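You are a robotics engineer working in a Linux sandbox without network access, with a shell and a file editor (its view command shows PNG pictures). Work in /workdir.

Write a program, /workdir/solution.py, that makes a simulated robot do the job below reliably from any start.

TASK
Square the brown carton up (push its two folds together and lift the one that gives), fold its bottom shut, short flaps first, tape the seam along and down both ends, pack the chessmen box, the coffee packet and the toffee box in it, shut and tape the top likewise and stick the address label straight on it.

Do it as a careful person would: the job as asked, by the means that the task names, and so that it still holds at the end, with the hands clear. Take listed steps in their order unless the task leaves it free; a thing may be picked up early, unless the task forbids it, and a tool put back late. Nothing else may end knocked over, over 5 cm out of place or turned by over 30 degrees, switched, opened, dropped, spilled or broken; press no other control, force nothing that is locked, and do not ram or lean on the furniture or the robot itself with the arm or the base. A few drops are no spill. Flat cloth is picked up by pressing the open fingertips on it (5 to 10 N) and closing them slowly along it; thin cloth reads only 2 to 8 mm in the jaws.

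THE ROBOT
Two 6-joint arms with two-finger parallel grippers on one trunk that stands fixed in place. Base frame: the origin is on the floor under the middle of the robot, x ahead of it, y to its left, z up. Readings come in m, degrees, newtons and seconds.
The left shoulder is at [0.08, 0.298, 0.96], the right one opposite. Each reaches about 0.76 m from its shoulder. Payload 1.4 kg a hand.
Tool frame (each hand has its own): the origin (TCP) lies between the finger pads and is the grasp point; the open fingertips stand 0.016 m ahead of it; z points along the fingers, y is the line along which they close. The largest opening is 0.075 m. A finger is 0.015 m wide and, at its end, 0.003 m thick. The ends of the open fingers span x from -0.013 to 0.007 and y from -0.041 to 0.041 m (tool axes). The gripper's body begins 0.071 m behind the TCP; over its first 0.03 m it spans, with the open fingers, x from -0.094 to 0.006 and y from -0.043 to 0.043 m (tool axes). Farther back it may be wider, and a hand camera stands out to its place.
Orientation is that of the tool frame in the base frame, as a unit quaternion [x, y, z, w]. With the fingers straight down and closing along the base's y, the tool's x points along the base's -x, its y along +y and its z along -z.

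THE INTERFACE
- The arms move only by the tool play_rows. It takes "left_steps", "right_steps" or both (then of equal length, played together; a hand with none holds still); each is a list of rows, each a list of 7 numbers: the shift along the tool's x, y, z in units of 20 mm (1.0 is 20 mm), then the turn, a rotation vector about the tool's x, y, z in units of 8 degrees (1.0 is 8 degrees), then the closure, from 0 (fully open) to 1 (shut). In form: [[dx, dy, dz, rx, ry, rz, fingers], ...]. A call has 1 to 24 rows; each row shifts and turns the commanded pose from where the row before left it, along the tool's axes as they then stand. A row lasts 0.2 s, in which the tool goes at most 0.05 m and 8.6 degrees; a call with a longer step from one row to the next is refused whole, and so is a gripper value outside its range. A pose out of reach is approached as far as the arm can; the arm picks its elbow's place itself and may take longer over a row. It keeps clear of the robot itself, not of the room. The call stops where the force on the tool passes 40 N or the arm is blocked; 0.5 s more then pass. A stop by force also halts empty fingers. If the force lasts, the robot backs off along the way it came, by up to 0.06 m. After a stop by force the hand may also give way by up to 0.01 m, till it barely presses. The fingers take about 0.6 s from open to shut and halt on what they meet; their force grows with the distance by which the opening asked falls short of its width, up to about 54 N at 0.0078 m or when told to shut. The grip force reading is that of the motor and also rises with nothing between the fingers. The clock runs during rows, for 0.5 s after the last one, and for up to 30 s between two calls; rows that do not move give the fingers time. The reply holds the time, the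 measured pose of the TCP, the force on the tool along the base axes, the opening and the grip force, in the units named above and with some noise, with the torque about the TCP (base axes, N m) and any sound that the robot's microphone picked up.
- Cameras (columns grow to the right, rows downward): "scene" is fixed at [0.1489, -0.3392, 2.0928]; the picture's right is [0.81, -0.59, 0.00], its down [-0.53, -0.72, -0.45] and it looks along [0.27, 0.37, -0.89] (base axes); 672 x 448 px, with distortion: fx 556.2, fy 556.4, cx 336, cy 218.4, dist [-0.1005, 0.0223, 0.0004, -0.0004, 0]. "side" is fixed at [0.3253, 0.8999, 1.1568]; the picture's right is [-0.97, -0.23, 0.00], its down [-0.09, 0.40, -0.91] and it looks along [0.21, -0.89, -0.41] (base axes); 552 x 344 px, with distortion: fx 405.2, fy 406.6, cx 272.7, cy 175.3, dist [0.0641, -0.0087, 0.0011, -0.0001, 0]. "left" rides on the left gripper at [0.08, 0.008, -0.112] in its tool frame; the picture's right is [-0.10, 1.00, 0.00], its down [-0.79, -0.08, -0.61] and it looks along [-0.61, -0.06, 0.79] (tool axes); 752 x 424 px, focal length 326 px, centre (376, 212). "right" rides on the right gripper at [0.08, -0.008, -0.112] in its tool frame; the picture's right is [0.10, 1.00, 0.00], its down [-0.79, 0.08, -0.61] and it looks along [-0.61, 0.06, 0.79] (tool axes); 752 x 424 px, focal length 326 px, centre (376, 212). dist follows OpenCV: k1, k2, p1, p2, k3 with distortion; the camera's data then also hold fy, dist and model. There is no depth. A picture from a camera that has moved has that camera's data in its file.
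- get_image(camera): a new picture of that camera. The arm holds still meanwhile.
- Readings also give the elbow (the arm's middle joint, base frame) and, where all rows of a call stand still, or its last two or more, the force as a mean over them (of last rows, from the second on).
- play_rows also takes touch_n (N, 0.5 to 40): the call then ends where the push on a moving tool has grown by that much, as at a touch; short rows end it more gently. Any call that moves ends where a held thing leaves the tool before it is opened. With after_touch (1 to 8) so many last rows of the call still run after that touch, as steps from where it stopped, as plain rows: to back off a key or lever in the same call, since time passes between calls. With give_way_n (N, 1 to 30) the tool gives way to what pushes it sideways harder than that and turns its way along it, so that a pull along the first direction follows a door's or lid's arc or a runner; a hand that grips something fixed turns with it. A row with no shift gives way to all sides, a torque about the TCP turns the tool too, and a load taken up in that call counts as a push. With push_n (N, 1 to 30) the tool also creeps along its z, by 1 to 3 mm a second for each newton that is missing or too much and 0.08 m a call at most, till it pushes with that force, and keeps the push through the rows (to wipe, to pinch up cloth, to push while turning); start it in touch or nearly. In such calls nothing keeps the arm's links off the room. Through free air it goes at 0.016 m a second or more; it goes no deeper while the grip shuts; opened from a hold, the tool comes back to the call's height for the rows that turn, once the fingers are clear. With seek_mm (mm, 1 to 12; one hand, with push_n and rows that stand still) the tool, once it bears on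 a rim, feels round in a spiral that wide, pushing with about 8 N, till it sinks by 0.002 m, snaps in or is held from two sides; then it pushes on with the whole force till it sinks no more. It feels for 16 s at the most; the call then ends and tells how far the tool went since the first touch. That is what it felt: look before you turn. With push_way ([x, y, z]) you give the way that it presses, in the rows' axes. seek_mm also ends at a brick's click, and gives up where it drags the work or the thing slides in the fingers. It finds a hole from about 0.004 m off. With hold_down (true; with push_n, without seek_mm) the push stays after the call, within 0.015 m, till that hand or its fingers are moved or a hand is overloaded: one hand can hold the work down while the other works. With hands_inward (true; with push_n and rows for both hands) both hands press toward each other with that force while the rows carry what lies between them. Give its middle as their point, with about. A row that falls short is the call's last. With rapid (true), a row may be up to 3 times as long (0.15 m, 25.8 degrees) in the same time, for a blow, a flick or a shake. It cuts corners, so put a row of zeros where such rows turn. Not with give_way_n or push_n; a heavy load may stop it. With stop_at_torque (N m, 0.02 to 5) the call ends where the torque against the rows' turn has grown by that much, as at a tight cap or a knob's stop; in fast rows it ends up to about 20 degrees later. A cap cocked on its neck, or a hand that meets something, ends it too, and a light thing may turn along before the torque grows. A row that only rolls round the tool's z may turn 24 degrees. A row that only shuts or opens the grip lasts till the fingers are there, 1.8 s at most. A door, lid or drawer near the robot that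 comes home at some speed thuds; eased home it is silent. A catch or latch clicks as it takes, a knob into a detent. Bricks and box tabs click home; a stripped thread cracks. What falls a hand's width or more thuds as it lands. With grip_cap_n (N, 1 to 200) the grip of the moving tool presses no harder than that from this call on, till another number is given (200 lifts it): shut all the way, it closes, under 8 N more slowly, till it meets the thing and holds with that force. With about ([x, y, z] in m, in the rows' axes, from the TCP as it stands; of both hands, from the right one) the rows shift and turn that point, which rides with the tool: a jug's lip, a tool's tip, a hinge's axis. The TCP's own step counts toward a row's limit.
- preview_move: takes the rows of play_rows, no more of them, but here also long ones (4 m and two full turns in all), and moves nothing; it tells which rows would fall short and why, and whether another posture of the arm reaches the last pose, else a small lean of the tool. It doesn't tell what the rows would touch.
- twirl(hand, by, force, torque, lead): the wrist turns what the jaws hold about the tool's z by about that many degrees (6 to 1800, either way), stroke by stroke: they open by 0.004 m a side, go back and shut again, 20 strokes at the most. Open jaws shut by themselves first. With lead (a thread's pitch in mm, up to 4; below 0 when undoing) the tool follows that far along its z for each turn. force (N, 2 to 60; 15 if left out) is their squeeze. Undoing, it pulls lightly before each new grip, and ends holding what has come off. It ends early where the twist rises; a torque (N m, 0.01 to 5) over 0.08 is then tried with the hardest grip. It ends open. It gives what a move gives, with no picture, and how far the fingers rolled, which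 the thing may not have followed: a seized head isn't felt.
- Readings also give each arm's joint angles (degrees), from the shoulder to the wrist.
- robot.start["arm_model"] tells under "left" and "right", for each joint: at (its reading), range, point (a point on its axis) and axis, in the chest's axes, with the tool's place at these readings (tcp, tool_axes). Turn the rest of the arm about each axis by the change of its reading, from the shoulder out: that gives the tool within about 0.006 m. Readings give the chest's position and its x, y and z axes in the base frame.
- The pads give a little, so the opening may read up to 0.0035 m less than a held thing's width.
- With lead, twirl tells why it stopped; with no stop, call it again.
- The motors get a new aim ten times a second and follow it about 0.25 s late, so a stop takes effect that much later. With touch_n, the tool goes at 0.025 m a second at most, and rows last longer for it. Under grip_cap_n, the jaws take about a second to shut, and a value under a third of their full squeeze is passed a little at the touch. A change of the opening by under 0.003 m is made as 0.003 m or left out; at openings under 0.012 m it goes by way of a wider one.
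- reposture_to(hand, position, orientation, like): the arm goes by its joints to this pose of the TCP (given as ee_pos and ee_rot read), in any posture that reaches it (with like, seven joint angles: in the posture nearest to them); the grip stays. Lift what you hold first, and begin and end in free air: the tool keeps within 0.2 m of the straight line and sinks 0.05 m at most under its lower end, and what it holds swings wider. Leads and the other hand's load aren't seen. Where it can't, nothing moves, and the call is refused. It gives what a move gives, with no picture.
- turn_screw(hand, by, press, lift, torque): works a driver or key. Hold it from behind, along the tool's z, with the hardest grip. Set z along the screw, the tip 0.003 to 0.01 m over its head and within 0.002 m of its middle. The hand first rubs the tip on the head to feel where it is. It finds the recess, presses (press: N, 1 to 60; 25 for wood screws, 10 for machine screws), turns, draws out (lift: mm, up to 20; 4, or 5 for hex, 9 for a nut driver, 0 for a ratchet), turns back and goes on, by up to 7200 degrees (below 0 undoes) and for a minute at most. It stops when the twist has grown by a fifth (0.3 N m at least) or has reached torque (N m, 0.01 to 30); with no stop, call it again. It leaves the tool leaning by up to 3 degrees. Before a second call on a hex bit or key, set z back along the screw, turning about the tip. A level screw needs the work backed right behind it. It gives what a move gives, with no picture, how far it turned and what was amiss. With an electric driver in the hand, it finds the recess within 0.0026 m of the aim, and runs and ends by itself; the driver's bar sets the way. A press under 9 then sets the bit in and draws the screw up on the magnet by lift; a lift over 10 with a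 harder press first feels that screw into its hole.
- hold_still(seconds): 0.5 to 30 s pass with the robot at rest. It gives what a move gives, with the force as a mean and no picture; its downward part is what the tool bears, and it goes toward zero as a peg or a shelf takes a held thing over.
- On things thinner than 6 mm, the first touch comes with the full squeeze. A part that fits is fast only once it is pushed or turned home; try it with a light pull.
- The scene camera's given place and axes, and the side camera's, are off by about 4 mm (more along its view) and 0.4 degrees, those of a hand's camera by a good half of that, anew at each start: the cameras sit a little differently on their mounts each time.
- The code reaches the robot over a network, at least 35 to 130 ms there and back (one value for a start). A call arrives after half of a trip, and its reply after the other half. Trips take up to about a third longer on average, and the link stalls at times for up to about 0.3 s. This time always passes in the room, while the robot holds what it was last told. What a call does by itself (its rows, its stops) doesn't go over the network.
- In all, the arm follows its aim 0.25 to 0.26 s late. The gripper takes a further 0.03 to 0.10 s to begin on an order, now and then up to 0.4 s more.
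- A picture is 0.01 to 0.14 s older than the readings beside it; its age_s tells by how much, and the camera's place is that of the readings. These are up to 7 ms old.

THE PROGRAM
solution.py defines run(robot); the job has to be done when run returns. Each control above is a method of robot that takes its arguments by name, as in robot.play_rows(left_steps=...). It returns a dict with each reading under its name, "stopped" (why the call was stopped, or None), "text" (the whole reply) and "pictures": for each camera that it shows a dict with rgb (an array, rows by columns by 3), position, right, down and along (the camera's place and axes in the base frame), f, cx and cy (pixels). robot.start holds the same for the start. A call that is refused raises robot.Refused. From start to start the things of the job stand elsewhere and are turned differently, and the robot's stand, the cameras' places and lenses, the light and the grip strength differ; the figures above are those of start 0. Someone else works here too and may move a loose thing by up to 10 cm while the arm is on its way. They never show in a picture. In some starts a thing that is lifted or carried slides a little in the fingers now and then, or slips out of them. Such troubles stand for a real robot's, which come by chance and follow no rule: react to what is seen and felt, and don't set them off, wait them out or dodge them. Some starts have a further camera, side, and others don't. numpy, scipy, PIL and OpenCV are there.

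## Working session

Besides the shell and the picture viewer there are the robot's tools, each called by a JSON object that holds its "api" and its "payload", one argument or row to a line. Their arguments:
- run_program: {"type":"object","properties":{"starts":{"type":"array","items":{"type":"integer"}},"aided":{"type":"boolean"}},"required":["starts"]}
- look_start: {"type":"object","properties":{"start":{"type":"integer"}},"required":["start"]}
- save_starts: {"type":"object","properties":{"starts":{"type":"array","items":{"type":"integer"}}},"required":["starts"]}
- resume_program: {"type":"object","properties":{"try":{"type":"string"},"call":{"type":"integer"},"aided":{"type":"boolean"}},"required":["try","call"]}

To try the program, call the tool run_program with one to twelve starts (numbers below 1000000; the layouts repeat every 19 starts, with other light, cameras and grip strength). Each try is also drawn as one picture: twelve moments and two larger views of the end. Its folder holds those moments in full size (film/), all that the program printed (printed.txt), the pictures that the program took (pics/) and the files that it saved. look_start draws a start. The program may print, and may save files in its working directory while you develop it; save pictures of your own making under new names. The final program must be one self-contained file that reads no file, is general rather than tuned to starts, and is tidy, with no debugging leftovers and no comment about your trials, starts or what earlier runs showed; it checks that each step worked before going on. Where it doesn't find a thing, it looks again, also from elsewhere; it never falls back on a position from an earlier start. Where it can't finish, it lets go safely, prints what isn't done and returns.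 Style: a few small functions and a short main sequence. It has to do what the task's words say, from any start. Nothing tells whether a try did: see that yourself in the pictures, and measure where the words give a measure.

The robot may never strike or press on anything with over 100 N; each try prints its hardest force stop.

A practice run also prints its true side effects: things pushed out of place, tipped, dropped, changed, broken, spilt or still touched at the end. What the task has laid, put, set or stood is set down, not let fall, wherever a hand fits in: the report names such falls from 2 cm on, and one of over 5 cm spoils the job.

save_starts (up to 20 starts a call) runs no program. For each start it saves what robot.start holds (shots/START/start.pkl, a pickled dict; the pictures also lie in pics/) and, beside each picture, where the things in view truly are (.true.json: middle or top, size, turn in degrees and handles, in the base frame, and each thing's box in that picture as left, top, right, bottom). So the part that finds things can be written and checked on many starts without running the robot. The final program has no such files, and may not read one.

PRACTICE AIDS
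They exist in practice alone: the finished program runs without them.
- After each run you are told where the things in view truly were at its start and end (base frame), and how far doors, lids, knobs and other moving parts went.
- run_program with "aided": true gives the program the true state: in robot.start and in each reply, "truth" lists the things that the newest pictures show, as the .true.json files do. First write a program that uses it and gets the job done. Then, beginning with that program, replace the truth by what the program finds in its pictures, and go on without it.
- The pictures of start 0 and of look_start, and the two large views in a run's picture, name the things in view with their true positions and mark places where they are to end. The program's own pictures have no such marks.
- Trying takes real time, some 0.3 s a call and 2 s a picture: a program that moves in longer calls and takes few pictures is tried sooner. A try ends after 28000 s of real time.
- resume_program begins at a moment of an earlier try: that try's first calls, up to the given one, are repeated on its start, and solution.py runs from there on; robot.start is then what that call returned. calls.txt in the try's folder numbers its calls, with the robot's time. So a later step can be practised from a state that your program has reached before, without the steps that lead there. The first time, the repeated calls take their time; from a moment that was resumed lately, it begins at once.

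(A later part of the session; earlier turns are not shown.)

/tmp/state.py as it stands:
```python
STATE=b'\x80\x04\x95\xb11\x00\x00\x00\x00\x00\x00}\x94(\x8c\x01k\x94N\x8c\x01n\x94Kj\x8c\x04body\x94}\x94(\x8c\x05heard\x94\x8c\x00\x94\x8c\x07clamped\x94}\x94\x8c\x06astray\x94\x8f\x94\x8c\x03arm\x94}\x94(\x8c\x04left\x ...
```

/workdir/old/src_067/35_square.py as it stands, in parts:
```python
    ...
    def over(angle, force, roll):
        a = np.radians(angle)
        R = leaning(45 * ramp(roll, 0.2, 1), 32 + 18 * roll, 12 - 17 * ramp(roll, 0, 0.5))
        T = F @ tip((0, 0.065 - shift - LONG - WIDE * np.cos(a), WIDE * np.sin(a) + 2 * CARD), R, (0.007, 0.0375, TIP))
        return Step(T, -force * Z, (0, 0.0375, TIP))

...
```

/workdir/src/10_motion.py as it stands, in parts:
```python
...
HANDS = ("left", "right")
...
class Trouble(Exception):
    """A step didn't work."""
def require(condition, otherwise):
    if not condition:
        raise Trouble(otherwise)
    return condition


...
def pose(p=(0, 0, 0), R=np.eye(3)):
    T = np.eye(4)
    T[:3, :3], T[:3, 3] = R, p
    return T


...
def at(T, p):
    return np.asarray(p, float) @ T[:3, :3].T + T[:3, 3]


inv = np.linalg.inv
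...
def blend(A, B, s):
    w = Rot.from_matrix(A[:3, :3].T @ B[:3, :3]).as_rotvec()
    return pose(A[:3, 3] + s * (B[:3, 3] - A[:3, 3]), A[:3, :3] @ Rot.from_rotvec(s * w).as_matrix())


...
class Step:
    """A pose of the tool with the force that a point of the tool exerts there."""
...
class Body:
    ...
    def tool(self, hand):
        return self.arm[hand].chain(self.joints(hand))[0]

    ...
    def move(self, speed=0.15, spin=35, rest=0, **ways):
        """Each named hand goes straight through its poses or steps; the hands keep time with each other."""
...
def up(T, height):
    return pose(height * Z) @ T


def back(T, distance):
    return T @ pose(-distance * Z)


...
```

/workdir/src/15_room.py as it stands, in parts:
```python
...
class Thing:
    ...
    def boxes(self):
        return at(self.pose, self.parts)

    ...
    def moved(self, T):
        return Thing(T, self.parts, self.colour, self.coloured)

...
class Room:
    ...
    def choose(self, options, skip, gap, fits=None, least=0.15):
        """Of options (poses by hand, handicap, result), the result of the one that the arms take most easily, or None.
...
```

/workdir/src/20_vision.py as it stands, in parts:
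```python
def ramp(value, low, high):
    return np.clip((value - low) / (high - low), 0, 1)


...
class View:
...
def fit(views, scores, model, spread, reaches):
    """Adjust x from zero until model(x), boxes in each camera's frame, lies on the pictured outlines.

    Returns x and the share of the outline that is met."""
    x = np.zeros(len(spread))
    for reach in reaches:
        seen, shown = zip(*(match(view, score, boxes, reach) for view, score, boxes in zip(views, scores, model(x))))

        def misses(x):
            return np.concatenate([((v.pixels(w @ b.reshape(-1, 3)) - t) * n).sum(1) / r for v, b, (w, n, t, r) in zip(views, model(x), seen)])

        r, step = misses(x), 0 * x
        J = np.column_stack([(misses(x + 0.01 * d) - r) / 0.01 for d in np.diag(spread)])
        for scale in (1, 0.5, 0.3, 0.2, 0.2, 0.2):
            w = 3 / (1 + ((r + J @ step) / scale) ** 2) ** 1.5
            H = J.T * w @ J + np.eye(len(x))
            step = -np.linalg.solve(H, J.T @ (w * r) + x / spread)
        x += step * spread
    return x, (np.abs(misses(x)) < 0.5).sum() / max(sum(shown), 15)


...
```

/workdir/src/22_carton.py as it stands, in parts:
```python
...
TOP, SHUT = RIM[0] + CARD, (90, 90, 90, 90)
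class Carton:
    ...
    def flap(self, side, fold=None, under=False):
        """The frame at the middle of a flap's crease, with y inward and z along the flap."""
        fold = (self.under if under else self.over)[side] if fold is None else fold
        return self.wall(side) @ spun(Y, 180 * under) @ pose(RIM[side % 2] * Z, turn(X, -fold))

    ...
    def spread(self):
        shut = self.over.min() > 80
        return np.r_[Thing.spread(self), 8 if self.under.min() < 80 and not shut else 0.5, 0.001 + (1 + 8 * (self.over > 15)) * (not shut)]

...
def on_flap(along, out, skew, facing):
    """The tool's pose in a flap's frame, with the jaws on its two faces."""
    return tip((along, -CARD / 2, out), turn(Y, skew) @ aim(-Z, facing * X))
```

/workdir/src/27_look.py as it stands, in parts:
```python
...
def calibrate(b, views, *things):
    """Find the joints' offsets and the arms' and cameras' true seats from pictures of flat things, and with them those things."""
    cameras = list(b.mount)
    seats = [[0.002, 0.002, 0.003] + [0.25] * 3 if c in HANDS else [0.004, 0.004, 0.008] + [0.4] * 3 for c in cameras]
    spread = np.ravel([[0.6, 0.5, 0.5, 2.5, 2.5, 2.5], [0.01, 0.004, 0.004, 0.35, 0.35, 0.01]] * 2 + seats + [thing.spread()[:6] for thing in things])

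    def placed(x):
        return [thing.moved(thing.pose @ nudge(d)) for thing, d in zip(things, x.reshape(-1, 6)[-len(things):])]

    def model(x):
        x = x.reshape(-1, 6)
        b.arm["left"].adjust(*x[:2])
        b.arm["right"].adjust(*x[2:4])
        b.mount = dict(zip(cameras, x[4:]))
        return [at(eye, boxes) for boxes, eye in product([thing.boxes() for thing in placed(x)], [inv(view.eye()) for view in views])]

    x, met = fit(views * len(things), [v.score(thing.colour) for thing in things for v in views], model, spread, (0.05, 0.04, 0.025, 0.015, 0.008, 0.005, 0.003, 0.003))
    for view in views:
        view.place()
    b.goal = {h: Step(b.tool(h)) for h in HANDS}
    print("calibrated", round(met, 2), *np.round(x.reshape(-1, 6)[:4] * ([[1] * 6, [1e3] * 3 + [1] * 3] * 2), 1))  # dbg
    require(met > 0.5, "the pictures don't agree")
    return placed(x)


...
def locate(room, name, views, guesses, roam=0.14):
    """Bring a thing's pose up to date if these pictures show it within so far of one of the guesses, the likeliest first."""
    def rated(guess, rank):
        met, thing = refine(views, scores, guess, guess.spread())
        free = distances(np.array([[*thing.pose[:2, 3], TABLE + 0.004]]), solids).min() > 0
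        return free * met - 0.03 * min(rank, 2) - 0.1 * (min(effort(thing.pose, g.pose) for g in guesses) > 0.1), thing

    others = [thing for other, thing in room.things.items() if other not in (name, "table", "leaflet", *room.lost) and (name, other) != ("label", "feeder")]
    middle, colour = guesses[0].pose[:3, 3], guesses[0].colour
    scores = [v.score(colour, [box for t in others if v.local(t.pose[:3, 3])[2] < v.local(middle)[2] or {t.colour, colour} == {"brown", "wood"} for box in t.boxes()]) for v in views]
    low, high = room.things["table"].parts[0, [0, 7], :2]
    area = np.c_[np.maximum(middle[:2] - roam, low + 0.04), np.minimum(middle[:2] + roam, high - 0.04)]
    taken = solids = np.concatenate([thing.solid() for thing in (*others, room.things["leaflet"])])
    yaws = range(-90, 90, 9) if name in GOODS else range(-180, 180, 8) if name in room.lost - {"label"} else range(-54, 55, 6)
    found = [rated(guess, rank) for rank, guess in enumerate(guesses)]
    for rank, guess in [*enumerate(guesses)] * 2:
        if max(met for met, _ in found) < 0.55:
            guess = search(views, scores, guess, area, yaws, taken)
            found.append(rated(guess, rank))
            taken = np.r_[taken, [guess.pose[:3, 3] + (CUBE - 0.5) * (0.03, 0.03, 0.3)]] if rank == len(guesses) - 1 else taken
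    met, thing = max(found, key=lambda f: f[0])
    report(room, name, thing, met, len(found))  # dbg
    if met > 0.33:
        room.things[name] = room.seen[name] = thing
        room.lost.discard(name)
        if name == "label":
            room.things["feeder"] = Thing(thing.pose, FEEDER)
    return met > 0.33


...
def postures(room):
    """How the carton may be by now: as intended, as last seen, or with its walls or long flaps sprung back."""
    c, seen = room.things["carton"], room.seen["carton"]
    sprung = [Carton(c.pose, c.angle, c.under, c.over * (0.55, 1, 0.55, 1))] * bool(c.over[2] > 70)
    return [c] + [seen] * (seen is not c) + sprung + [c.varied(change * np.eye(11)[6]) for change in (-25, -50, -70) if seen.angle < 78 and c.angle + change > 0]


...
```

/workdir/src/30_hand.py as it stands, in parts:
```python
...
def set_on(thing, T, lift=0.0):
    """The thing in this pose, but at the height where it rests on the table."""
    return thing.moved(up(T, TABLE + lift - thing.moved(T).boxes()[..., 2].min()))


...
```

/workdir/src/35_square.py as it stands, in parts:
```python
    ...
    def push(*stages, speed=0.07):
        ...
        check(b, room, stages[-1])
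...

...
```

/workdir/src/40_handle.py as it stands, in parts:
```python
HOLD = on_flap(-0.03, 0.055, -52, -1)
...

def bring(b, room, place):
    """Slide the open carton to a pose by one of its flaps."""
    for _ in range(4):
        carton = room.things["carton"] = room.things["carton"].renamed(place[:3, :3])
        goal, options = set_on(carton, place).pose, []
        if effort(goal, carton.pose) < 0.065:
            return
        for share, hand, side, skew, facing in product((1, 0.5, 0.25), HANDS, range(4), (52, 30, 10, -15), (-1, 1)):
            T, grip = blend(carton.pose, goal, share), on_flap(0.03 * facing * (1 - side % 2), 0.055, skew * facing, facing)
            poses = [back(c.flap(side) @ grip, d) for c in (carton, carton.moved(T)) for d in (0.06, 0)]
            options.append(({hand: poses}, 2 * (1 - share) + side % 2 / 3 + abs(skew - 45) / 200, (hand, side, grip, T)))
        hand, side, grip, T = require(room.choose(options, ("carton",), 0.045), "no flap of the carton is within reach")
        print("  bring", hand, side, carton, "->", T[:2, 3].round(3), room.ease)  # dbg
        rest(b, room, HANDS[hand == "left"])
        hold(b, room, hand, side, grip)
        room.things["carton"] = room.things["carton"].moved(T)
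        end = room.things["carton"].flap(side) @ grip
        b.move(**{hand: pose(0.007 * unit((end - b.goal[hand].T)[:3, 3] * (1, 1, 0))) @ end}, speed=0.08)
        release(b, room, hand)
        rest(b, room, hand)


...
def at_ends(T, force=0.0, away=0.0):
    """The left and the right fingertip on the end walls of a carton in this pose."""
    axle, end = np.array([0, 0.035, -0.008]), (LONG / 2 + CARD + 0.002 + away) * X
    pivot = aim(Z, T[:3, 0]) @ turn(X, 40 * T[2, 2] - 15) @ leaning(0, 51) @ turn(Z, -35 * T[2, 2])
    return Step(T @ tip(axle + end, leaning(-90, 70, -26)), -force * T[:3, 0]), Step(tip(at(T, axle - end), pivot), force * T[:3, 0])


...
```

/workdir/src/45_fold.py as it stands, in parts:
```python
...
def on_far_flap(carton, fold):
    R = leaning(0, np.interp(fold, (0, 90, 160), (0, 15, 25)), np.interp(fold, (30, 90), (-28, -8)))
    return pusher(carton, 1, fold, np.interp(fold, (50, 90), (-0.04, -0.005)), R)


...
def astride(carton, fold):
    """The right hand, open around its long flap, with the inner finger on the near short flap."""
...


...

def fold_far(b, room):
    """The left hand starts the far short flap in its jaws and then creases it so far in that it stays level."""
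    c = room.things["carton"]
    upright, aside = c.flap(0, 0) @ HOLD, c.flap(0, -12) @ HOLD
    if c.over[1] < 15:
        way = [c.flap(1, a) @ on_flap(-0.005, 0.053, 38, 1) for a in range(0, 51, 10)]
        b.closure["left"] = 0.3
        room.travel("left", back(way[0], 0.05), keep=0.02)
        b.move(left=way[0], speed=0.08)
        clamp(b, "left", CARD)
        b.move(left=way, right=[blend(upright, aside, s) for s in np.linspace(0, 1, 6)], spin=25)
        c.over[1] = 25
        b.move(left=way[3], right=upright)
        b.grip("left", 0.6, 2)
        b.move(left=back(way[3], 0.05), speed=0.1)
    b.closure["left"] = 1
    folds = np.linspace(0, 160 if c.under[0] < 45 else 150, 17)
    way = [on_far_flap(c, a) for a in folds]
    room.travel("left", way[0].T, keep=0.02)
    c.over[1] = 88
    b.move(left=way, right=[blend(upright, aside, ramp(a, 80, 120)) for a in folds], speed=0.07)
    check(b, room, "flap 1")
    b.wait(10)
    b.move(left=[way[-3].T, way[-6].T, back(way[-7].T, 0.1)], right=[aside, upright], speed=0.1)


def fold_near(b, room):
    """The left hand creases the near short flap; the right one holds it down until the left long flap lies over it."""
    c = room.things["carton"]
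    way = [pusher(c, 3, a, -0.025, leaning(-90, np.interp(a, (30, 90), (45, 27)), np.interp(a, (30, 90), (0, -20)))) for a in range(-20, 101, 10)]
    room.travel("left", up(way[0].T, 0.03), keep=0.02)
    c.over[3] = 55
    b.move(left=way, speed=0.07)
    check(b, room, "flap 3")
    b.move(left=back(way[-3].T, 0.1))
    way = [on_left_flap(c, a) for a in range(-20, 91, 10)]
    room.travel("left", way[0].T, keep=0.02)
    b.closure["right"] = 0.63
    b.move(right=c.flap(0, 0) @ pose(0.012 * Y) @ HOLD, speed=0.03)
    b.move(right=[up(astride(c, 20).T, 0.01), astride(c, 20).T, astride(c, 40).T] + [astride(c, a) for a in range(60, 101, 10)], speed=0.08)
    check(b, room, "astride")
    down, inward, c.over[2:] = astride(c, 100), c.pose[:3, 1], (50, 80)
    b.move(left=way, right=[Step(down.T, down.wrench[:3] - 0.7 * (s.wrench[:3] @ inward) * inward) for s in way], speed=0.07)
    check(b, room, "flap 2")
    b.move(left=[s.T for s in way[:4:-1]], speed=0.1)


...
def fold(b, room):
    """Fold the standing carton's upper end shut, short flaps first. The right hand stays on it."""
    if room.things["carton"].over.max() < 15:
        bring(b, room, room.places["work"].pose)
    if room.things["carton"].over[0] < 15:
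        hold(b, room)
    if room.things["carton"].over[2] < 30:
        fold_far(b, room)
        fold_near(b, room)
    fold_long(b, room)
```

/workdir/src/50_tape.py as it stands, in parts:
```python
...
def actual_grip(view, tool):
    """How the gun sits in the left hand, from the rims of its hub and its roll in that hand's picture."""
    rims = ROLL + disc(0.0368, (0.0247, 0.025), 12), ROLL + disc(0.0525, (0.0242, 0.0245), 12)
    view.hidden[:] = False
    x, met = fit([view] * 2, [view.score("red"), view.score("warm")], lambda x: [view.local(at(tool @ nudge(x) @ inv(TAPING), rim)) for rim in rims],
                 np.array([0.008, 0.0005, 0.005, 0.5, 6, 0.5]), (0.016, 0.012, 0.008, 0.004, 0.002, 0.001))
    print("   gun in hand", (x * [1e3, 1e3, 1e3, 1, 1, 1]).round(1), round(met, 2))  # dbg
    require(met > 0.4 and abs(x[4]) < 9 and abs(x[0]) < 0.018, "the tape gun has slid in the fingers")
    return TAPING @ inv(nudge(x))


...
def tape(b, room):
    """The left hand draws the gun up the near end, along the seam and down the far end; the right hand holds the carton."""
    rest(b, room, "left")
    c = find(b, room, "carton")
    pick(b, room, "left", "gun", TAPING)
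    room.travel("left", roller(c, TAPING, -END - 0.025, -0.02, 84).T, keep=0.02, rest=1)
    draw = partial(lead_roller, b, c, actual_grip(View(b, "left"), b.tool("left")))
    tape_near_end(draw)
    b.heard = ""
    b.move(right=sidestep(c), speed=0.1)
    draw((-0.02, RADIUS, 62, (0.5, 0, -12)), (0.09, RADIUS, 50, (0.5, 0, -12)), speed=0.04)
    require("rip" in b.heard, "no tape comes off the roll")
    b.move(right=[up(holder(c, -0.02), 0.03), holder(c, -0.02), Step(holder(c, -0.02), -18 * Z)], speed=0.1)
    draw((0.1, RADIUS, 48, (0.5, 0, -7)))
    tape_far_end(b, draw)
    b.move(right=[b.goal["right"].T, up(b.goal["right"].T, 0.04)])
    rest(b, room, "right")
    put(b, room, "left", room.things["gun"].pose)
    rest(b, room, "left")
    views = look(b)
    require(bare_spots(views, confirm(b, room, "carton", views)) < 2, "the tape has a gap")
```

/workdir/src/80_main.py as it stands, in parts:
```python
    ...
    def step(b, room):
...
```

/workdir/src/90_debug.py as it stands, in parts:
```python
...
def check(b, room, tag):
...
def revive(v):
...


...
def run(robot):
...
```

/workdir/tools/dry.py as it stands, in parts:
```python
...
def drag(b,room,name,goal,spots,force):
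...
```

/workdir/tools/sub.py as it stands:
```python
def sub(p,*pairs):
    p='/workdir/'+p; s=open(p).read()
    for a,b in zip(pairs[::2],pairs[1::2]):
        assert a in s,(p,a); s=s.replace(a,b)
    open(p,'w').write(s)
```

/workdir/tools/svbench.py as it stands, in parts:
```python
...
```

```bash
cd /workdir; cat src/55_goods.py src/60_label.py src/70_places.py
```

```text
ANYWHERE = grid(range(24, 65, 4), range(-44, 77, 4), range(0, 180, 30))


def unpacked(room):
    return sorted((name for name in GOODS if name in room.things), key=lambda name: room.things[name].pose[0, 3])


def brick_grip(good, azimuth, lean, along=0.0, tilt=0):
    """The tool's pose in a good's frame, with the jaws across its width."""
    return spun(Z, azimuth) @ pose((along, 0, good.size[2] / 2 - 0.006 - 0.00015 * max(lean, 0)), turn(X, tilt) @ leaning(0, lean))


def grips_on(room, name):
    """The hands and grips, with handicaps, that can take a good where it lies."""
    good = room.things[name]
    grips = [(hand, brick_grip(good, azimuth, lean, -end * (good.size[0] / 2 - 0.025), tilt), 0.4 * end + lean / 400 + abs(tilt) / 30)
             for hand, azimuth, lean, end, tilt in product(HANDS, (0, 180), range(0, 51, 10), (0, 1), (0, -10, 10))]
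    grips = [g for g in grips if room.body.arm[g[0]].solve(good.pose @ g[1])[1] > 3]
    return [(hand, grip, cost) for hand, grip, cost in grips if room.choose([({hand: from_above(grip, good.pose)}, 0, True)], (name,), 0.075)]


def packing_grip(room, name, good):
    """Which way round the left hand can take a good with upright fingers, or None."""
    return room.choose([({"left": from_above(brick_grip(good, a, -3, 0.02), good.pose)}, 0, a) for a in (0, 180)], (name, "resting"), 0.075, least=0.3)


def shift(b, room, name, places, wanted):
    """Put a good on one of these places where it is as wanted; tells whether there was one."""
    good = room.things[name]
    places = sorted((up(T, good.pose[2, 3]) for T in places), key=partial(effort, good.pose))
    grips = sorted(grips_on(room, name), key=lambda g: g[2])[:24]
    places = islice((T for T in places if room.spare(good.moved(T), (name,), 0.015) > 0.03 and wanted(good.moved(T))), 60 * bool(grips))
    options = [({hand: from_above(grip, T, good.pose)}, cost + 0.2 * effort(T, good.pose), (hand, grip, T))
               for place in places for T in (place, place @ spun(Z, 180)) for hand, grip, cost in grips]
    chosen = room.choose(options, (name, "resting"), 0.075)
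    if chosen:
        hand, grip, T = chosen
        pick(b, room, hand, name, grip)
        put(b, room, hand, T)
        find(b, room, name)
        rest(b, room, hand)
    return bool(chosen)


def touches_on(room, name, *poses):
    """The hands, with spots on its top, that can press on a good where it lies and in these further poses."""
    good = room.things[name]
    touches = [(hand, (along, 0, good.size[2] / 2)) for along, hand in product((0, -0.025, 0.025), HANDS)]
    touches.sort(key=lambda touch: max(0.66, np.linalg.norm((at(good.pose, touch[1]) - room.body.arm[touch[0]].base)[:2])))
    return [(hand, spot) for hand, spot in touches if room.choose(pressers(hand, [at(T, spot) for T in (good.pose, *poses)]), ("fingers", name), 0)]


def fetch(b, room, name, wanted):
    """Draw a good that no hand can grip to where it is as wanted, with a fingertip on its top; tells whether there was a way."""
    good = room.things[name]
    least = min(0.005, room.spare(good, (name,)) - 0.003)
    for T in sorted(grid(range(-24, 0, 2), range(-16, 17, 2), [0]) @ good.pose, key=partial(effort, good.pose)) if touches_on(room, name) else ():
        way = [blend(good.pose, T, s) for s in (0.25, 0.5, 0.75, 1)]
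        spare = [room.spare(good.moved(P), (name,)) for P in way]
        if spare[-1] > 0.025 and min(spare) > least and wanted(good.moved(T)) and (touches := touches_on(room, name, *way)):
            drag(b, room, name, T, dict(touches[:1]), 5)
            return True
    return False


def lowered(carton, good, across, floor):
    """The left hand's pose with a good inside the open carton."""
    R = turn(X, 180 * across - 0.7) @ turn(Y, -13 * ramp(floor, 0.09, 0.2))
    return carton.pose @ pose((-0.019, across, floor + good.size[2] / 2 + 0.18 * abs(across) - RIM[1]), R) @ brick_grip(good, 0, -3, 0.02)


def stow(b, room, name):
    """Set a good down in the open carton: the first is pushed to the wall, the second goes beside it and the third on top."""
    good = room.things[name]
    across, floor = (0.022, -0.029, 0)[len(room.packed)], max(room.packed) if len(room.packed) == 2 else 0
    pick(b, room, "left", name, brick_grip(good, packing_grip(room, name, good), -3, 0.02))
    room.travel("left", lowered(room.things["carton"], good, 0, 0.21), keep=0.02, speed=0.15, rest=1)
    inside = partial(lowered, confirm(b, room, "carton"), good)
    b.move(left=[inside(0, 0.2), inside(0, 0.14), inside(0, 0.075), inside(across, 0.055)], speed=0.08)
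    b.move(left=inside(across, floor), speed=0.05)
    check(b, room, "down")
    require(b.opening("left") > 0.03 and (b.tool("left") - b.goal["left"].T)[2, 3] < 0.012, f"the {name} isn't down in the carton")
    let_go(b, room, "left", good.size[1] + 0.007)
    room.packed.append(room.things.pop(name).size[2])
    b.move(left=[inside(across, floor + 0.03), inside(0, floor + 0.045)], speed=0.08)
    if len(room.packed) == 1:
        b.closure["left"] = 1
        b.move(left=[inside(-0.028, 0.04), inside(-0.028, 0), inside(0.014, 0), inside(0, 0)], speed=0.05)
    b.move(left=[inside(0, 0.09), inside(0, 0.18)], speed=0.08)


def easy_to_grip(room, name, good):
    return len(grips_on(room.besides(**{name: good}), name)) > 4


def give_way(b, room, name, other):
    """Move the other good away from the line between this one and the middle of the table."""
    line = np.linspace(room.things[name].pose[:3, 3], (0.42, 0, TABLE), 12)

    def away(good):
        return distances(line, good.solid()).min() > 0.12 and easy_to_grip(room, other, good)

    if not grips_on(room, other):
        return fetch(b, room, other, partial(easy_to_grip, room, other))
    return not away(room.things[other]) and shift(b, room, other, ANYWHERE, away)


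def pack(b, room, name):
    """Slide the open carton aside, get a good to where the left hand can take it upright, and stow it."""
    def handy(good, slack=0.01):
        return all(packing_grip(room, name, good.moved(pose((d, -d, 0)) @ good.pose)) is not None for d in (0, slack))

    for _ in range(8 * (name in room.things)):
        bring(b, room, room.places["packing"].pose)
        if handy(room.things[name], 0):
            return stow(b, room, name)
        require(shift(b, room, name, grid(range(26, 55, 2), range(-6, 31, 2), range(0, 180, 20)), handy)
                or not easy_to_grip(room, name, room.things[name]) and fetch(b, room, name, partial(easy_to_grip, room, name))
                or any(give_way(b, room, name, other) for other in unpacked(room) if other != name), f"the {name} is out of reach")
    require(name not in room.things, f"the {name} doesn't stay where it is put")


STUCK = pose((0, 0.028, TOP))


def pinch(T, azimuth, pitch, depth=0.015, gap=0.0):
    """The left hand with its lower finger under the free left corner of a label in the pose T."""
    corner = (0.011 * ramp(-azimuth, 55, 110) - 0.057, 0.038, 0)
    return T @ tip(corner, turn(Z, azimuth) @ turn(Y, pitch) @ aim(X, -Y), (-0.002, gap / 2, TIP - depth))


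def wiper(T, azimuth, x, y=-0.012, z=0.0):
    return T @ STUCK @ tip((x, y, z), leaning(azimuth, 50), (0.007, 0, TIP))


def label_angles(room, least):
    """The left hand's azimuth and pitch on the label and the right hand's azimuth on the carton, or None."""
    T, label = room.things["carton"].pose, room.things["label"].pose
    left = [({"left": [pinch(label, azimuth, pitch, depth, 0.024) for depth in (0.015, -0.02)] + [up(pinch(T @ STUCK, azimuth + error, 27), z) for z in (0.11, 0.04) for error in (-6, 6)]},
             abs(pitch - 42) / 100 + abs(azimuth + 85) / 100, (azimuth, pitch)) for azimuth, pitch in product(range(-115, -69, 5), (35, 42, 50))]
    right = [({"right": [wiper(T, azimuth, *p) for p in ((0.02, -0.08, 0.03), (0.025,), (-0.04, 0.012))]}, -azimuth / 400, (azimuth,)) for azimuth in range(30, 91, 10)]
    left, right = (room.choose(options, ("label", "feeder", *skip), 0.03, least=least) for options, skip in ((left, ()), (right, ["fingers"])))
    return left and right and left + right


def take_label(b, room, azimuth, pitch):
    b.closure["left"] = 0.6
    room.travel("right", pose((0.36, -0.46, 0.98), leaning(30, 20)))
    room.travel("left", pinch(room.things["label"].pose, azimuth, pitch, -0.02, 0.012), keep=0.015, rest=2)
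    hand = partial(pinch, confirm(b, room, "label").pose, azimuth, pitch)
    b.move(left=[hand(-0.015, 0.012), hand(0.003, 0.012), hand(0.015, 0.022)], speed=0.03)
    b.closure["left"] = 1
    b.move(left=hand(0.015, 0.012), rest=1)
    check(b, room, "pinched")
    b.move(left=up(hand(0.015, 0.012), 0.05), speed=0.06)
    room.held["left"] = ("label", pinch(np.eye(4), azimuth, 0))
    b.move(left=up(hand(-0.02, 0.012), 0.09), speed=0.08)


def landing(b, room):
    """See how the label hangs; returns the left hand's way that rolls it down about its lowest corner, straight on the carton."""
    H, views = b.tool("left"), look(b)
    fingers = at(room.held["left"][1], TIP * Z)
    guesses = [MODELS["label"].moved(H @ inv(room.held["left"][1]) @ pose(fingers, turn((1, 2, 0), droop)) @ pose(-fingers)) for droop in (5, 15, 25)]
    met, label = max((refine(views, [v.score("white") for v in views], guess, np.repeat([0.008, 10], 3)) for guess in guesses), key=lambda found: found[0])
    report(room, "label", label, met, 0)  # dbg
    print("   hangs", np.round(Rot.from_matrix((room.held["left"][1] @ inv(H) @ label.pose)[:3, :3]).as_rotvec(degrees=True)), (at(inv(label.pose) @ H, TIP * Z) - fingers).round(3))  # dbg
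    if met <= 0.33 and locate(room, "label", views, [room.things["label"]]):
        let_go(b, room, "left", 0.03)
    require(met > 0.33, "the label isn't in the fingers")
    low, tilt = min(label.boxes()[0], key=lambda p: p[2]), pose(R=Rot.align_vectors([Z], [label.pose[:3, 2]])[0].as_matrix())
    rolls = [pose(low) @ blend(np.eye(4), tilt, s) @ pose(-low) for s in np.linspace(0, 1, 6)]
    across = confirm(b, room, "carton", views).pose @ STUCK @ inv(rolls[-1] @ label.pose)
    return [across @ tip(at(roll @ H, TIP * Z), H[:3, :3]) for roll in rolls[:-1]]


def stick_label(b, room, wiping):
    """Lay the label down, hold it with the right fingertips while the left hand lets go, and wipe it flat."""
    room.travel("left", up(room.things["carton"].pose @ STUCK @ room.held["left"][1] @ spun(X, -27), 0.11), keep=0.05)
    b.closure["right"] = 0.6
    room.travel("right", viewpoint(at(room.things["carton"].pose @ STUCK, 0.04 * Z), 70, 55, 0.36), rest=2)
    way = landing(b, room)
    hand = partial(wiper, room.things["carton"].pose, wiping)
    room.travel("right", hand(0.02, -0.08, 0.03))
    b.move(left=[up(way[0], 0.015), *way], speed=0.03)
    check(b, room, "laid")
    b.move(right=[hand(0.025, z=0.02), hand(0.025), Step(hand(0.025), -8 * Z)], speed=0.06, rest=2)
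    let_go(b, room, "left", 0.019)
    del room.things["label"]
    b.move(left=up(back(way[-1], 0.04), -0.01), speed=0.02)
    check(b, room, "out")
    rest(b, room, "left")
    b.move(right=[Step(hand(-0.04, 0.012), -8 * Z), hand(-0.04, 0.012), hand(-0.04, 0, 0.03)], speed=0.04)
    rest(b, room, "right")
    check(b, room, "wiped")


def check_label(b, room):
    views, place = look(b), MODELS["label"].moved(room.things["carton"].pose @ STUCK)
    met, label = refine(views, [v.score("white") for v in views], place, place.spread())
    report(room, "label", label, met, 0)  # dbg
    print("   label off", np.round(apart(label.pose, place.pose), 3))  # dbg
    require(met > 0.5 and apart(label.pose, place.pose)[1] < 10, "the label isn't straight on the carton")


def address(b, room):
    """Stick the label on; first slide the carton to where the hands have room for that."""
    def good(carton):
        return room.spare(carton, ("carton",), 0.05) > 0.015 and label_angles(room.besides(carton=carton), 0.7)

    if "label" not in room.things:
        return check_label(b, room)
    for _ in range(3):
        if not room.held and not label_angles(room, 0.25):
            carton = room.things["carton"]
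            goals = sorted((pose(carton.pose[:3, 3]) @ T for T in grid(range(-2, 9, 2), range(0, 17, 2), range(10, 51, 10))), key=partial(effort, carton.pose))
            goal = require(next(filter(good, map(carton.moved, goals)), None), "there is no room to stick the label on")
            drag(b, room, "carton", goal.pose, dict(left=(0.06, 0.045, TOP), right=(-0.06, -0.045, TOP)), 10)
    azimuth, pitch, wiping = require(label_angles(room, 0.15), "the carton doesn't slide")
    print("label", azimuth, pitch, wiping)  # dbg
    if not room.held:
        take_label(b, room, azimuth, pitch)
    stick_label(b, room, wiping)
    check_label(b, room)


def reserve(room, name, ideal, spans, poses, skip, yaws=(0,), overhang=0.05):
    """Choose a place near the ideal one where this footprint has room and the hands reach these poses(place)."""
    ways = poses(np.eye(4))
    places = [pose(ideal[:3, 3]) @ T @ pose(R=ideal[:3, :3]) for T in grid(range(-5, 11), range(-7, 14), yaws)]
    options = [({h: T @ w for h, w in ways.items()}, 1.5 * effort(T, ideal), footprint(T, *spans)) for T in places]
    room.places[name] = require(room.choose(options, skip, 0.075, lambda place: room.spare(place, skip, overhang) > 0.01), f"there is no {name} place")
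    print("place", name, room.places[name].pose[:2, 3], round(heading(room.places[name].pose)), room.ease)  # dbg
    return room.places[name].pose


def working_poses(T):
    ways = dict(left=[], right=[at_ends(set_on(Carton(T), T).pose, away=0.025)[1].T])
    for c in (set_on(Carton(T), T), set_on(Carton(T, under=SHUT), T)):
        ways["left"] += [on_far_flap(c, 0).T, on_left_flap(c, -20).T, roller(c, TAPING, -END - 0.025, -0.02, 84).T, roller(c, TAPING, -0.1, RADIUS, 72).T, roller(c, TAPING, END + 0.04, -0.04, 55).T,
                         roller(c, TAPING, END + 0.012, RADIUS, 45).T]
        ways["right"] += [astride(c, 100).T, holder(c, -0.02), *sidestep(c)]
    return ways


def lying_poses(T):
    lying = set_on(Carton(T), T @ spun(X, 90))
    left, right = at_ends(lying.pose, away=0.025)
    return dict(left=[left.T], right=[right.T, *scoop(lying.renamed(turn(Z, -90) @ LYING))])


def packing_poses(T):
    c = set_on(Carton(T, under=SHUT), T)
    return dict(left=[lowered(c, GOODS["chessmen box"], *p) for p in ((0, 0.21), (0, 0.14), (0.022, 0), (-0.029, 0))], right=[c.flap(0) @ HOLD])


def plan_places(b, room):
    """Decide where the carton is squared, shut, laid on its side and packed."""
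    loose = ("carton", "gun", *(name for name in GOODS if grips_on(room, name)))
    work = reserve(room, "work", pose((0.4, 0.13, 0), turn(Z, 48)), [((-0.12, 0.12), (-0.085, 0.085)), ((-0.175, 0.175), (-0.03, 0.03))], working_poses, loose, (0, -4))
    reserve(room, "lying", pose(work[:3, 3] + (0.04, -0.02, -TABLE), turn(Z, 103)), [((-0.14, 0.14), (-0.07, 0.13))], lying_poses, loose, (-6, 0, 6, 12), 0.1)
    reserve(room, "packing", pose((-0.02, 0.13, -TABLE)) @ work, [((-0.12, 0.12), (-0.085, 0.085))], packing_poses, loose, overhang=0.07)
    T, shift, room.places["flat"] = squaring_place(room, loose)
    print("flat", T[:2, 3], round(heading(T) + 90), shift, T is room.things["carton"].pose, room.ease)  # dbg


def make_room(b, room):
    """Clear the carton's places, and move goods from where it would later stand in the way of the hands."""
    def aside(ways, good, margin=0.025, least=3):
        later = room.besides(**{"carton": set_on(Carton(np.eye(4), under=SHUT), room.places["packing"].pose), name: good})
        return min(between(good, place.solid()) for place in room.places.values()) > margin and len(ways(later, name)) >= least

    park_gun(b, room)
    for name in unpacked(room):
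        if aside(grips_on, room.things[name], 0.005, 2):
            continue
        if grips_on(room, name):
            require(shift(b, room, name, ANYWHERE, partial(aside, grips_on)) or aside(grips_on, room.things[name], 0, 0), f"there is no place for the {name}")
        elif not aside(touches_on, room.things[name], 0.005, 2):
            fetch(b, room, name, partial(aside, touches_on))
```

```bash
cd /workdir; python3 - <<'E'
import sys; sys.path.insert(0,'tools')
from sub import sub
sub('src/20_vision.py','return x, (np.abs(misses(x)) < 0.5).sum() / max(sum(shown), 15)','return x, len(r) / max(sum(shown), 20)')
sub('src/27_look.py','require(met > 0.5, "the pictures','require(met > 0.6, "the pictures','for met, _ in found) < 0.55','for met, _ in found) < 0.7',
'    if met > 0.33:','    if met > 0.48:','    return met > 0.33','    return met > 0.48','* bool(c.over[2] > 70)','* bool(c.over[2] > 70 and not room.sealed)')
sub('src/22_carton.py','and not shut else 0.5,','and not shut else 2,')
sub('src/50_tape.py','require(met > 0.4 and','require(met > 0.5 and','''"the tape has a gap")
''','''"the tape has a gap")
    room.sealed = True
''')
sub('src/60_label.py','if met <= 0.33 and','if met <= 0.45 and','require(met > 0.33,','require(met > 0.45,',
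'drag(b, room, "carton", goal.pose, dict(left=(0.06, 0.045, TOP), right=(-0.06, -0.045, TOP)), 10)','slide(b, room, goal.pose, 10)')
sub('src/40_handle.py','0.035, -0.008]','0.035, 0.008]','''def bring(b, room, place):
    """Slide the open carton to a pose by one of its flaps."""
''','''def slide(b, room, goal, force):
    """Slide the carton to a pose by a fingertip of each hand on its upper face."""
    carton = room.things["carton"]
    top = np.r_[carton.pose[:2, 3], carton.boxes()[..., 2].max()]
    drag(b, room, "carton", goal, {hand: at(inv(carton.pose), top + y * Y) for hand, y in zip(HANDS, (0.075, -0.075))}, force)


def flap_grips(carton, goal):
    """Options for taking the carton all or part of the way to the goal by an open flap."""
    for share, hand, side, skew, facing in product((1, 0.5, 0.25), HANDS, np.flatnonzero(carton.over < 15), (52, 30, 10, -15), (-1, 1)):
        T, grip = blend(carton.pose, goal, share), on_flap(0.03 * facing * (1 - side % 2), 0.055, skew * facing, facing)
        poses = [back(c.flap(side) @ grip, d) for c in (carton, carton.moved(T)) for d in (0.06, 0)]
        yield {hand: poses}, 2 * (1 - share) + side % 2 / 3 + abs(skew - 45) / 200, (hand, side, grip, T)


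def bring(b, room, place):
    """Slide the carton to a pose, by one of its flaps if a hand can take one."""
''','''        goal, options = set_on(carton, place).pose, []
''','''        goal = set_on(carton, place).pose
''','''        for share, hand, side, skew, facing in product((1, 0.5, 0.25), HANDS, range(4), (52, 30, 10, -15), (-1, 1)):
            T, grip = blend(carton.pose, goal, share), on_flap(0.03 * facing * (1 - side % 2), 0.055, skew * facing, facing)
            poses = [back(c.flap(side) @ grip, d) for c in (carton, carton.moved(T)) for d in (0.06, 0)]
            options.append(({hand: poses}, 2 * (1 - share) + side % 2 / 3 + abs(skew - 45) / 200, (hand, side, grip, T)))
        hand, side, grip, T = require(room.choose(options, ("carton",), 0.045), "no flap of the carton is within reach")
''','''        chosen = room.choose(flap_grips(carton, goal), ("carton",), 0.045)
        if not chosen:
            slide(b, room, goal, 5)
            continue
        hand, side, grip, T = chosen
''')
sub('src/45_fold.py','(0, 90, 160), (0, 15, 25)','(0, 90, 170), (0, 15, 30)',
'''def fold_far(b, room):''','''def bracing(step, push, axis):
    """A step of the hand that holds the carton, with most of the other hand's push along an axis taken up."""
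    return Step(step.T, step.wrench[:3] - 0.75 * (push.wrench[:3] @ axis) * axis)


def fold_far(b, room):''',
'''    upright, aside = c.flap(0, 0) @ HOLD, c.flap(0, -12) @ HOLD
''','''    upright, aside = c.flap(0, 0) @ HOLD, c.flap(0, -12) @ HOLD
    folds = np.linspace(0, 165 if c.over[1] < 60 else 175, 17)
''','''    folds = np.linspace(0, 160 if c.under[0] < 45 else 150, 17)
''','',
'right=[blend(upright, aside, ramp(a, 80, 120)) for a in folds], speed=0.07)','right=[bracing(Step(blend(upright, aside, ramp(a, 80, 120))), push, c.pose[:3, 0]) for a, push in zip(folds, way)], speed=0.07)',
'''    down, inward, c.over[2:] = astride(c, 100), c.pose[:3, 1], (50, 80)
    b.move(left=way, right=[Step(down.T, down.wrench[:3] - 0.7 * (s.wrench[:3] @ inward) * inward) for s in way], speed=0.07)
''','''    held = [bracing(astride(c, 100), push, c.pose[:3, 1]) for push in way]
    b.move(left=way[:7], right=held[:7], speed=0.07)
    check(b, room, "started")
    lag = ((b.tool("left") - way[6].T) - (b.tool("right") - held[6].T))[:3, 3] @ c.pose[:3, 1]
    print("   lag", round(lag, 4))  # dbg
    if lag > 0.02:
        b.move(left=way[0], right=held[0], speed=0.07)
        raise Trouble("the long flap catches on a short one")
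    c.over[2:] = 50, 80
    b.move(left=way[7:], right=held[7:], speed=0.07)
''')
E
grep -n "lost" src/15_room.py; sed -n '/def choose/,/^    def [a-z]*(.*hand/p' src/15_room.py | head -30; cat tools/at.sh tools/res.sh
```

```text
93:        self.body, self.packed, self.lost = body, [], set()
    def choose(self, options, skip, gap, fits=None, least=0.15):
        """Of options (poses by hand, handicap, result), the result of the one that the arms take most easily, or None.

        An option's ease runs from 0 to 1; fits(result) may lower it."""
        gauge = lru_cache(partial(self.gauge, skip=skip if "resting" in skip else (*skip, *HANDS), gap=gap))
        best, chosen = -np.inf, None
        for ways, handicap, result in sorted(options, key=lambda option: option[1]):
            ease, needed, postures = 1, max(least, best + handicap), []
            for hand, T in ((h, T) for h, poses in ways.items() for T in poses if ease > needed):
                q, margin = self.body.arm[hand].solve(T)
                ease = min(ease, margin / 15, (80 - abs(q[4] - 90)) / 15)
                postures.append((hand, q))
            for hand, q in postures:
                ease = min(ease, gauge(hand)(q) / 0.015) if ease > needed else ease
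            ease = min(ease, fits(result)) if fits and ease > needed else ease
            if ease > needed:
                best, chosen = ease - handicap, result
                self.ease = (round(float(ease), 2), round(float(handicap), 2))  # dbg
        return chosen

    def travel(self, hand, T, keep=0.025, skip=(), **pace):
#!/bin/bash
# at.sh TRYDIR CALL files: solution with the state after that call, for a test(b, room)
cd /workdir; python3 - "$1" "$2" <<'P'
import sys,pickle
raw=pickle.load(open(f'runs/{sys.argv[1]}/states.pkl','rb'))[int(sys.argv[2])]
open('/tmp/state.py','w').write(f'\nSTATE={raw!r}\n')
P
tools/mk.sh /tmp/state.py "${@:3}"
#!/bin/bash
# res.sh TRYDIR K [LAST] [extra files]: solution that resumes at step K
cd /workdir; python3 - "$1" "$2" "${3:-99}" <<'P'
import sys,pickle
raw=open(f'runs/{sys.argv[1]}/state{sys.argv[2]}.pkl','rb').read(); print('call',pickle.loads(raw)['n'])
open('/tmp/state.py','w').write(f'\nSTATE={raw!r}\nLAST={sys.argv[3]}\n')
P
tools/mk.sh /tmp/state.py "${@:4}"
```

```bash
cd /workdir; python3 - <<'E'
import sys; sys.path.insert(0,'tools')
from sub import sub
sub('src/15_room.py','self.body, self.packed, self.lost = body, [], set()','self.body, self.packed, self.lost, self.sealed = body, [], set(), False')
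sub('src/45_fold.py','''The right hand stays on it."""
''','''The right hand stays on it."""
    room.sealed = False
''')
E
sed -n '/^def run/,$p' src/90_debug.py; cat tools/mk.sh tools/dryall.sh; (python3 tools/svbench.py 078_start38,078_start39,078_start43,078_start44 & python3 tools/svbench.py 078_start50,078_start55,078_start56,078_start42; wait)
```

```text
def run(robot):
    state = revive(pickle.loads(STATE)) if "STATE" in globals() else None
    robot = Logged(robot, state["n"] if state else 0)
    if state:
        b = object.__new__(Body)
        vars(b).update({"clamped": {}, "astray": set(), **state["body"]}, robot=robot, now=robot.start)
    else:
        b = Body(robot)
    room = Room(b)
    vars(room).update(state["room"] if state else {})
    robot.owner = b, room
    try:
        if "test" in globals():
            test(b, room)
        else:
            work(b, room, state["k"] if state else 0, globals().get("LAST", 99))
    except Exception:
        print("".join(l[:150] + "\n" for l in traceback.format_exc().split("\n") if "~~" not in l and "^^" not in l))
    pickle.dump(robot.log, open("log.pkl", "wb"))
    pickle.dump({**robot.states, robot.n: pickle.dumps(snapshot(b, room, None))}, open("states.pkl", "wb"))
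    print(" " * 3000)
#!/bin/bash
cd /workdir; cat src/*.py "$@" > solution.py; python3 -m py_compile solution.py
#!/bin/bash
cd /workdir; python3 tools/dry.py ${1:-16,0,1,2,3,4} $3 > /tmp/a.txt 2>&1 & python3 tools/dry.py ${2:-5,7,8,11,13,14} $3 > /tmp/b.txt 2>&1; wait; cat /tmp/a.txt /tmp/b.txt | grep -v "put left gun \[\(.*\)\] -> \[\1\]" | grep -v "span\|low way 0\|bring right 0\|label off\|arms=[89](address\|arms=2[01]\|put left gun\|hangs\|rows\|^ *[0-9]* shut and tape .*s arms=1[5-9](tape:[0-9a-z:/]*) *$" | sed 's/chessmen box/chess/; s/coffee packet/coffee/; s/toffee box/toffee/; s/place //; s/ \+/ /g; s/0\././g; s/\[ /[/g; s/put right/R/; s/put left/L/' | tr '\n' ';' | sed 's/#### layout/\n##/g'; echo
078_start50 gun 0.71/2 2mm -0d 1s | labe 0.76/2 2mm 0d 0s | ches 0.86/2 3mm -0d 0s | coff 0.65/3 5mm -0d 1s | toff 0.75/2 4mm -0d 0s
078_start38 gun 0.77/2 2mm -1d 1s | labe 0.81/2 2mm -0d 0s | ches 0.83/2 2mm -0d 1s | coff 0.77/2 3mm 1d 1s | toff 0.87/2 1mm 0d 1s
078_start55 gun 0.72/2 4mm -1d 1s | labe 0.88/2 4mm -0d 1s | ches 0.85/2 5mm 1d 1s | coff 0.71/2 5mm 0d 0s | toff 0.89/2 4mm 0d 0s
078_start39 gun 0.72/2 2mm -0d 1s | labe 0.81/2 3mm -0d 0s | ches 0.89/2 3mm 1d 0s | coff 0.84/2 5mm 1d 0s | toff 0.72/2 3mm 0d 0s
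078_start56 gun 0.76/2 9mm -1d 1s | labe 0.78/2 7mm 0d 1s | ches 0.87/2 9mm -0d 0s | coff 0.80/2 10mm 0d 1s | toff 0.74/2 8mm -0d 0s
078_start43 gun 0.68/3 6mm 0d 2s | labe 0.88/2 6mm 1d 0s | ches 0.83/2 8mm 0d 0s | coff 0.59/3 7mm -0d 1s | toff 0.87/2 6mm -1d 0s
078_start44 gun 0.72/2 4mm 0d 1s | labe 0.85/2 5mm -0d 0s | ches 0.88/2 5mm -0d 0s | coff 0.87/2 6mm -1d 0s | toff 0.93/2 6mm -1d 0s
078_start42 gun 0.72/3 1mm -0d 2s | labe 0.15/3 984mm 0d 1s | ches 0.85/2 4mm -3d 0s | coff 0.70/3 3mm 1d 1s | toff 0.94/2 4mm -0d 0s
```

```bash
cd /workdir; cat > tools/res.py <<'E'
"""res.py TRY:K[:LAST] ... [extra.py]: solution that resumes at step K of whichever of these tries it is started in. K may be cCALL,STEP."""
import sys,pickle,glob,subprocess
out=[]; extra=[a for a in sys.argv[1:] if a.endswith('.py')]
for a in sys.argv[1:]:
    if a in extra: continue
    t,k,*last=a.split(':'); d=glob.glob(f'/workdir/runs/{t}')[0]
    if k[0]=='c':
        n,k=(k[1:].split(',')+['0'])[:2]; st=pickle.loads(pickle.load(open(d+'/states.pkl','rb'))[int(n)]); st['k']=int(k)
    else: st=pickle.load(open(f'{d}/state{k}.pkl','rb'))
    r=[r for r in pickle.load(open(d+'/log.pkl','rb')) if r['n']<=st['n'] and 'left_ee_pos' in r][-1]
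    out.append((r['time'],pickle.dumps(st),int(last[0]) if last else 99)); print(t,'call',st['n'],r['time'])
open('/tmp/state.py','w').write(f'\nSTATES={out!r}\n')
subprocess.run(['/workdir/tools/mk.sh','/tmp/state.py',*extra])
E
python3 - <<'E'
import sys; sys.path.insert(0,'tools')
from sub import sub
sub('src/90_debug.py','''    state = revive(pickle.loads(STATE)) if "STATE" in globals() else None
''','''    state, last = None, 99
    if "STATES" in globals():
        now = robot.start if "time" in robot.start else robot.hold_still(seconds=0.5)
        _, raw, last = min(STATES, key=lambda s: abs(s[0] - now["time"]))
        state = revive(pickle.loads(raw))
        state["n"] += now is not robot.start
''','now=robot.start)','now=now)','globals().get("LAST", 99)','last')
E
sed -n '/^def snapshot/,/^def [a-q]/p' src/90_debug.py | head -30; rm tools/res.sh tools/at.sh; tools/dryall.sh 16 5 | cut -c1-1500; python3 tools/res.py 078_start55:5 078_start47:6
```

```text
def snapshot(b, room, k):
    return plain(dict(k=k, n=b.robot.n, body={a: v for a, v in vars(b).items() if a not in ("robot", "now")}, room={a: v for a, v in vars(room).items() if a != "body"}))


def mark(b, room, k, text):

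## 16;work [.41 .12] 48 (.98, .06);lying [.45 .11] 109 (1.0, .1);packing [.39 .25] 48 (.85, .0);flat [.4221 .1128] 0 .08 True (.97, .0); lag -.0; R chess [.53 -.23] -> [.42 -.06] 60 (1.0, .16); R coffee [.65 -.32] -> [.44 -.06] 20 (.92, .32); R toffee [.6 .01] -> [.5 .06] 60 (.49, .17); lag .0;label -110 42 50;
## 5;work [.4 .13] 44 (.63, .04);lying [.43 .16] 109 (1.0, .28);packing [.38 .26] 44 (.97, .0);flat [.4 .22] 6 .16 False (.93, .71); R toffee [.53 -. ] -> [.52 -.24] 30 (.57, .6); drag left right carton [.3 .22] -113 -> [.4 .22] -84; 2 lay the carton 12s ; lag -.0; R chess [.56 -.13] -> [.4 .04] 160 (1.0, .2); R coffee [.32 -.34] -> [.34 .04] 0 (1.0, .24); R toffee [.52 -.24] -> [.38 .04] 20 (.66, .2); lag -.0;label -115 50 60;
078_start55 call 159 306.0
078_start47 call 267 501.1
```

{"api": "resume_program", "payload": {
  "try": "078_start55",
  "call": 159,
  "aided": true
}}

```text
start 55: the program ran to its end; ended at 1095 s after 490 calls; force stops 0; side effects: none; picture: runs/079_start55/film.png
truly, at the start (base frame, m): brown carton middle [0.382, 0.293, 0.742], turned -80.0 degrees; chessmen box middle [0.572, -0.091, 0.761], turned 110.0 degrees; brown carton inside top [0.338, 0.285, 0.818], turned -80.0 degrees; coffee packet middle [0.538, -0.286, 0.76], turned -136.0 degrees; toffee box middle [0.618, 0.232, 0.757], turned 152.0 degrees; address label middle [0.374, -0.084, 0.815], turned -121.0 degrees; brown carton front bottom flap middle [0.295, 0.277, 0.742], turned to 0.0 degrees (shut 90.0, open 0.0); brown carton left bottom flap middle [0.292, 0.312, 0.748], turned to 0.0 degrees (shut 90.0, open 0.0); brown carton back bottom flap middle [0.321, 0.13, 0.751], turned to 0.0 degrees (shut 90.0, open 0.0);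 brown carton left wall middle [0.376, 0.328, 0.748], turned to 2.0 degrees (shut 90.0, open 0.0); brown carton back wall middle [0.409, 0.145, 0.751], turned to 178.0 degrees (shut 90.0, open 0.0); brown carton front top flap middle [0.469, 0.309, 0.742], turned to 0.0 degrees (shut 90.0, open 0.0); brown carton left top flap middle [0.459, 0.343, 0.748], turned to 0.0 degrees (shut 90.0, open 0.0); brown carton back top flap middle [0.496, 0.161, 0.751], turned to 0.0 degrees (shut 90.0, open 0.0); brown carton right top flap middle [0.498, 0.126, 0.744], turned to -0.0 degrees (shut 90.0, open 0.0); label feeder middle [0.396, -0.097, 0.777], turned -121.0 degrees
truly, at the end (base frame, m): brown carton middle [0.475, 0.112, 0.792], turned -141.0 degrees; address label middle [0.406, 0.188, 0.845], turned -55.0 degrees; brown carton back top flap middle [0.398, 0.199, 0.843], turned to 90.3 degrees (shut 90.0, open 0.0); brown carton back wall middle [0.374, 0.228, 0.792], turned to 91.9 degrees (shut 90.0, open 0.0); brown carton left top flap middle [0.483, 0.217, 0.832], turned to 100.2 degrees (shut 90.0, open 0.0); brown carton right top flap middle [0.367, 0.125, 0.839], turned to 90.0 degrees (shut 90.0, open 0.0); brown carton front top flap middle [0.451, 0.142, 0.843], turned to 90.3 degrees (shut 90.0, open 0.0); brown carton left wall middle [0.511, 0.241, 0.792], turned to 88.1 degrees (shut 90.0, open 0.0); label feeder middle [0.396, -0.097, 0.777], turned -122.0 degrees; brown carton right wall middle [0.338, 0.1, 0.792], turned to 88.1 degrees (shut 90.0, open 0.0); red tape gun middle [0.481, 0.543, 0.769], turned 13.0 degrees
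truly, parts that move: brown carton front bottom flap turns from 90 (shut) to 0 (open) degrees: 0 at the start, -0.2 to 90.4 on the way, 90.2 at the end; brown carton left bottom flap turns from 90 (shut) to 0 (open) degrees: 0 at the start, 0 to 154.2 on the way, 89.7 at the end; brown carton back bottom flap turns from 90 (shut) to 0 (open) degrees: 0 at the start, -10.7 to 90.4 on the way, 90 at the end; brown carton left wall turns from 90 (shut) to 0 (open) degrees: 2 at the start, 2 to 135 on the way, 88.1 at the end; brown carton back wall turns from 90 (shut) to 0 (open) degrees: 178 at the start, 45 to 178 on the way, 91.9 at the end; brown carton front top flap turns from 90 (shut) to 0 (open) degrees: 0 at the start, -10.5 to 90.4 on the way, 90.3 at the end; brown carton left top flap turns from 90 (shut) to 0 (open) degrees: 0 at the start, 0 to 165.1 on the way, 100.2 at the end; brown carton back top flap turns from 90 (shut) to 0 (open) degrees: 0 at the start, -2.2 to 90.4 on the way, 90.3 at the end
```

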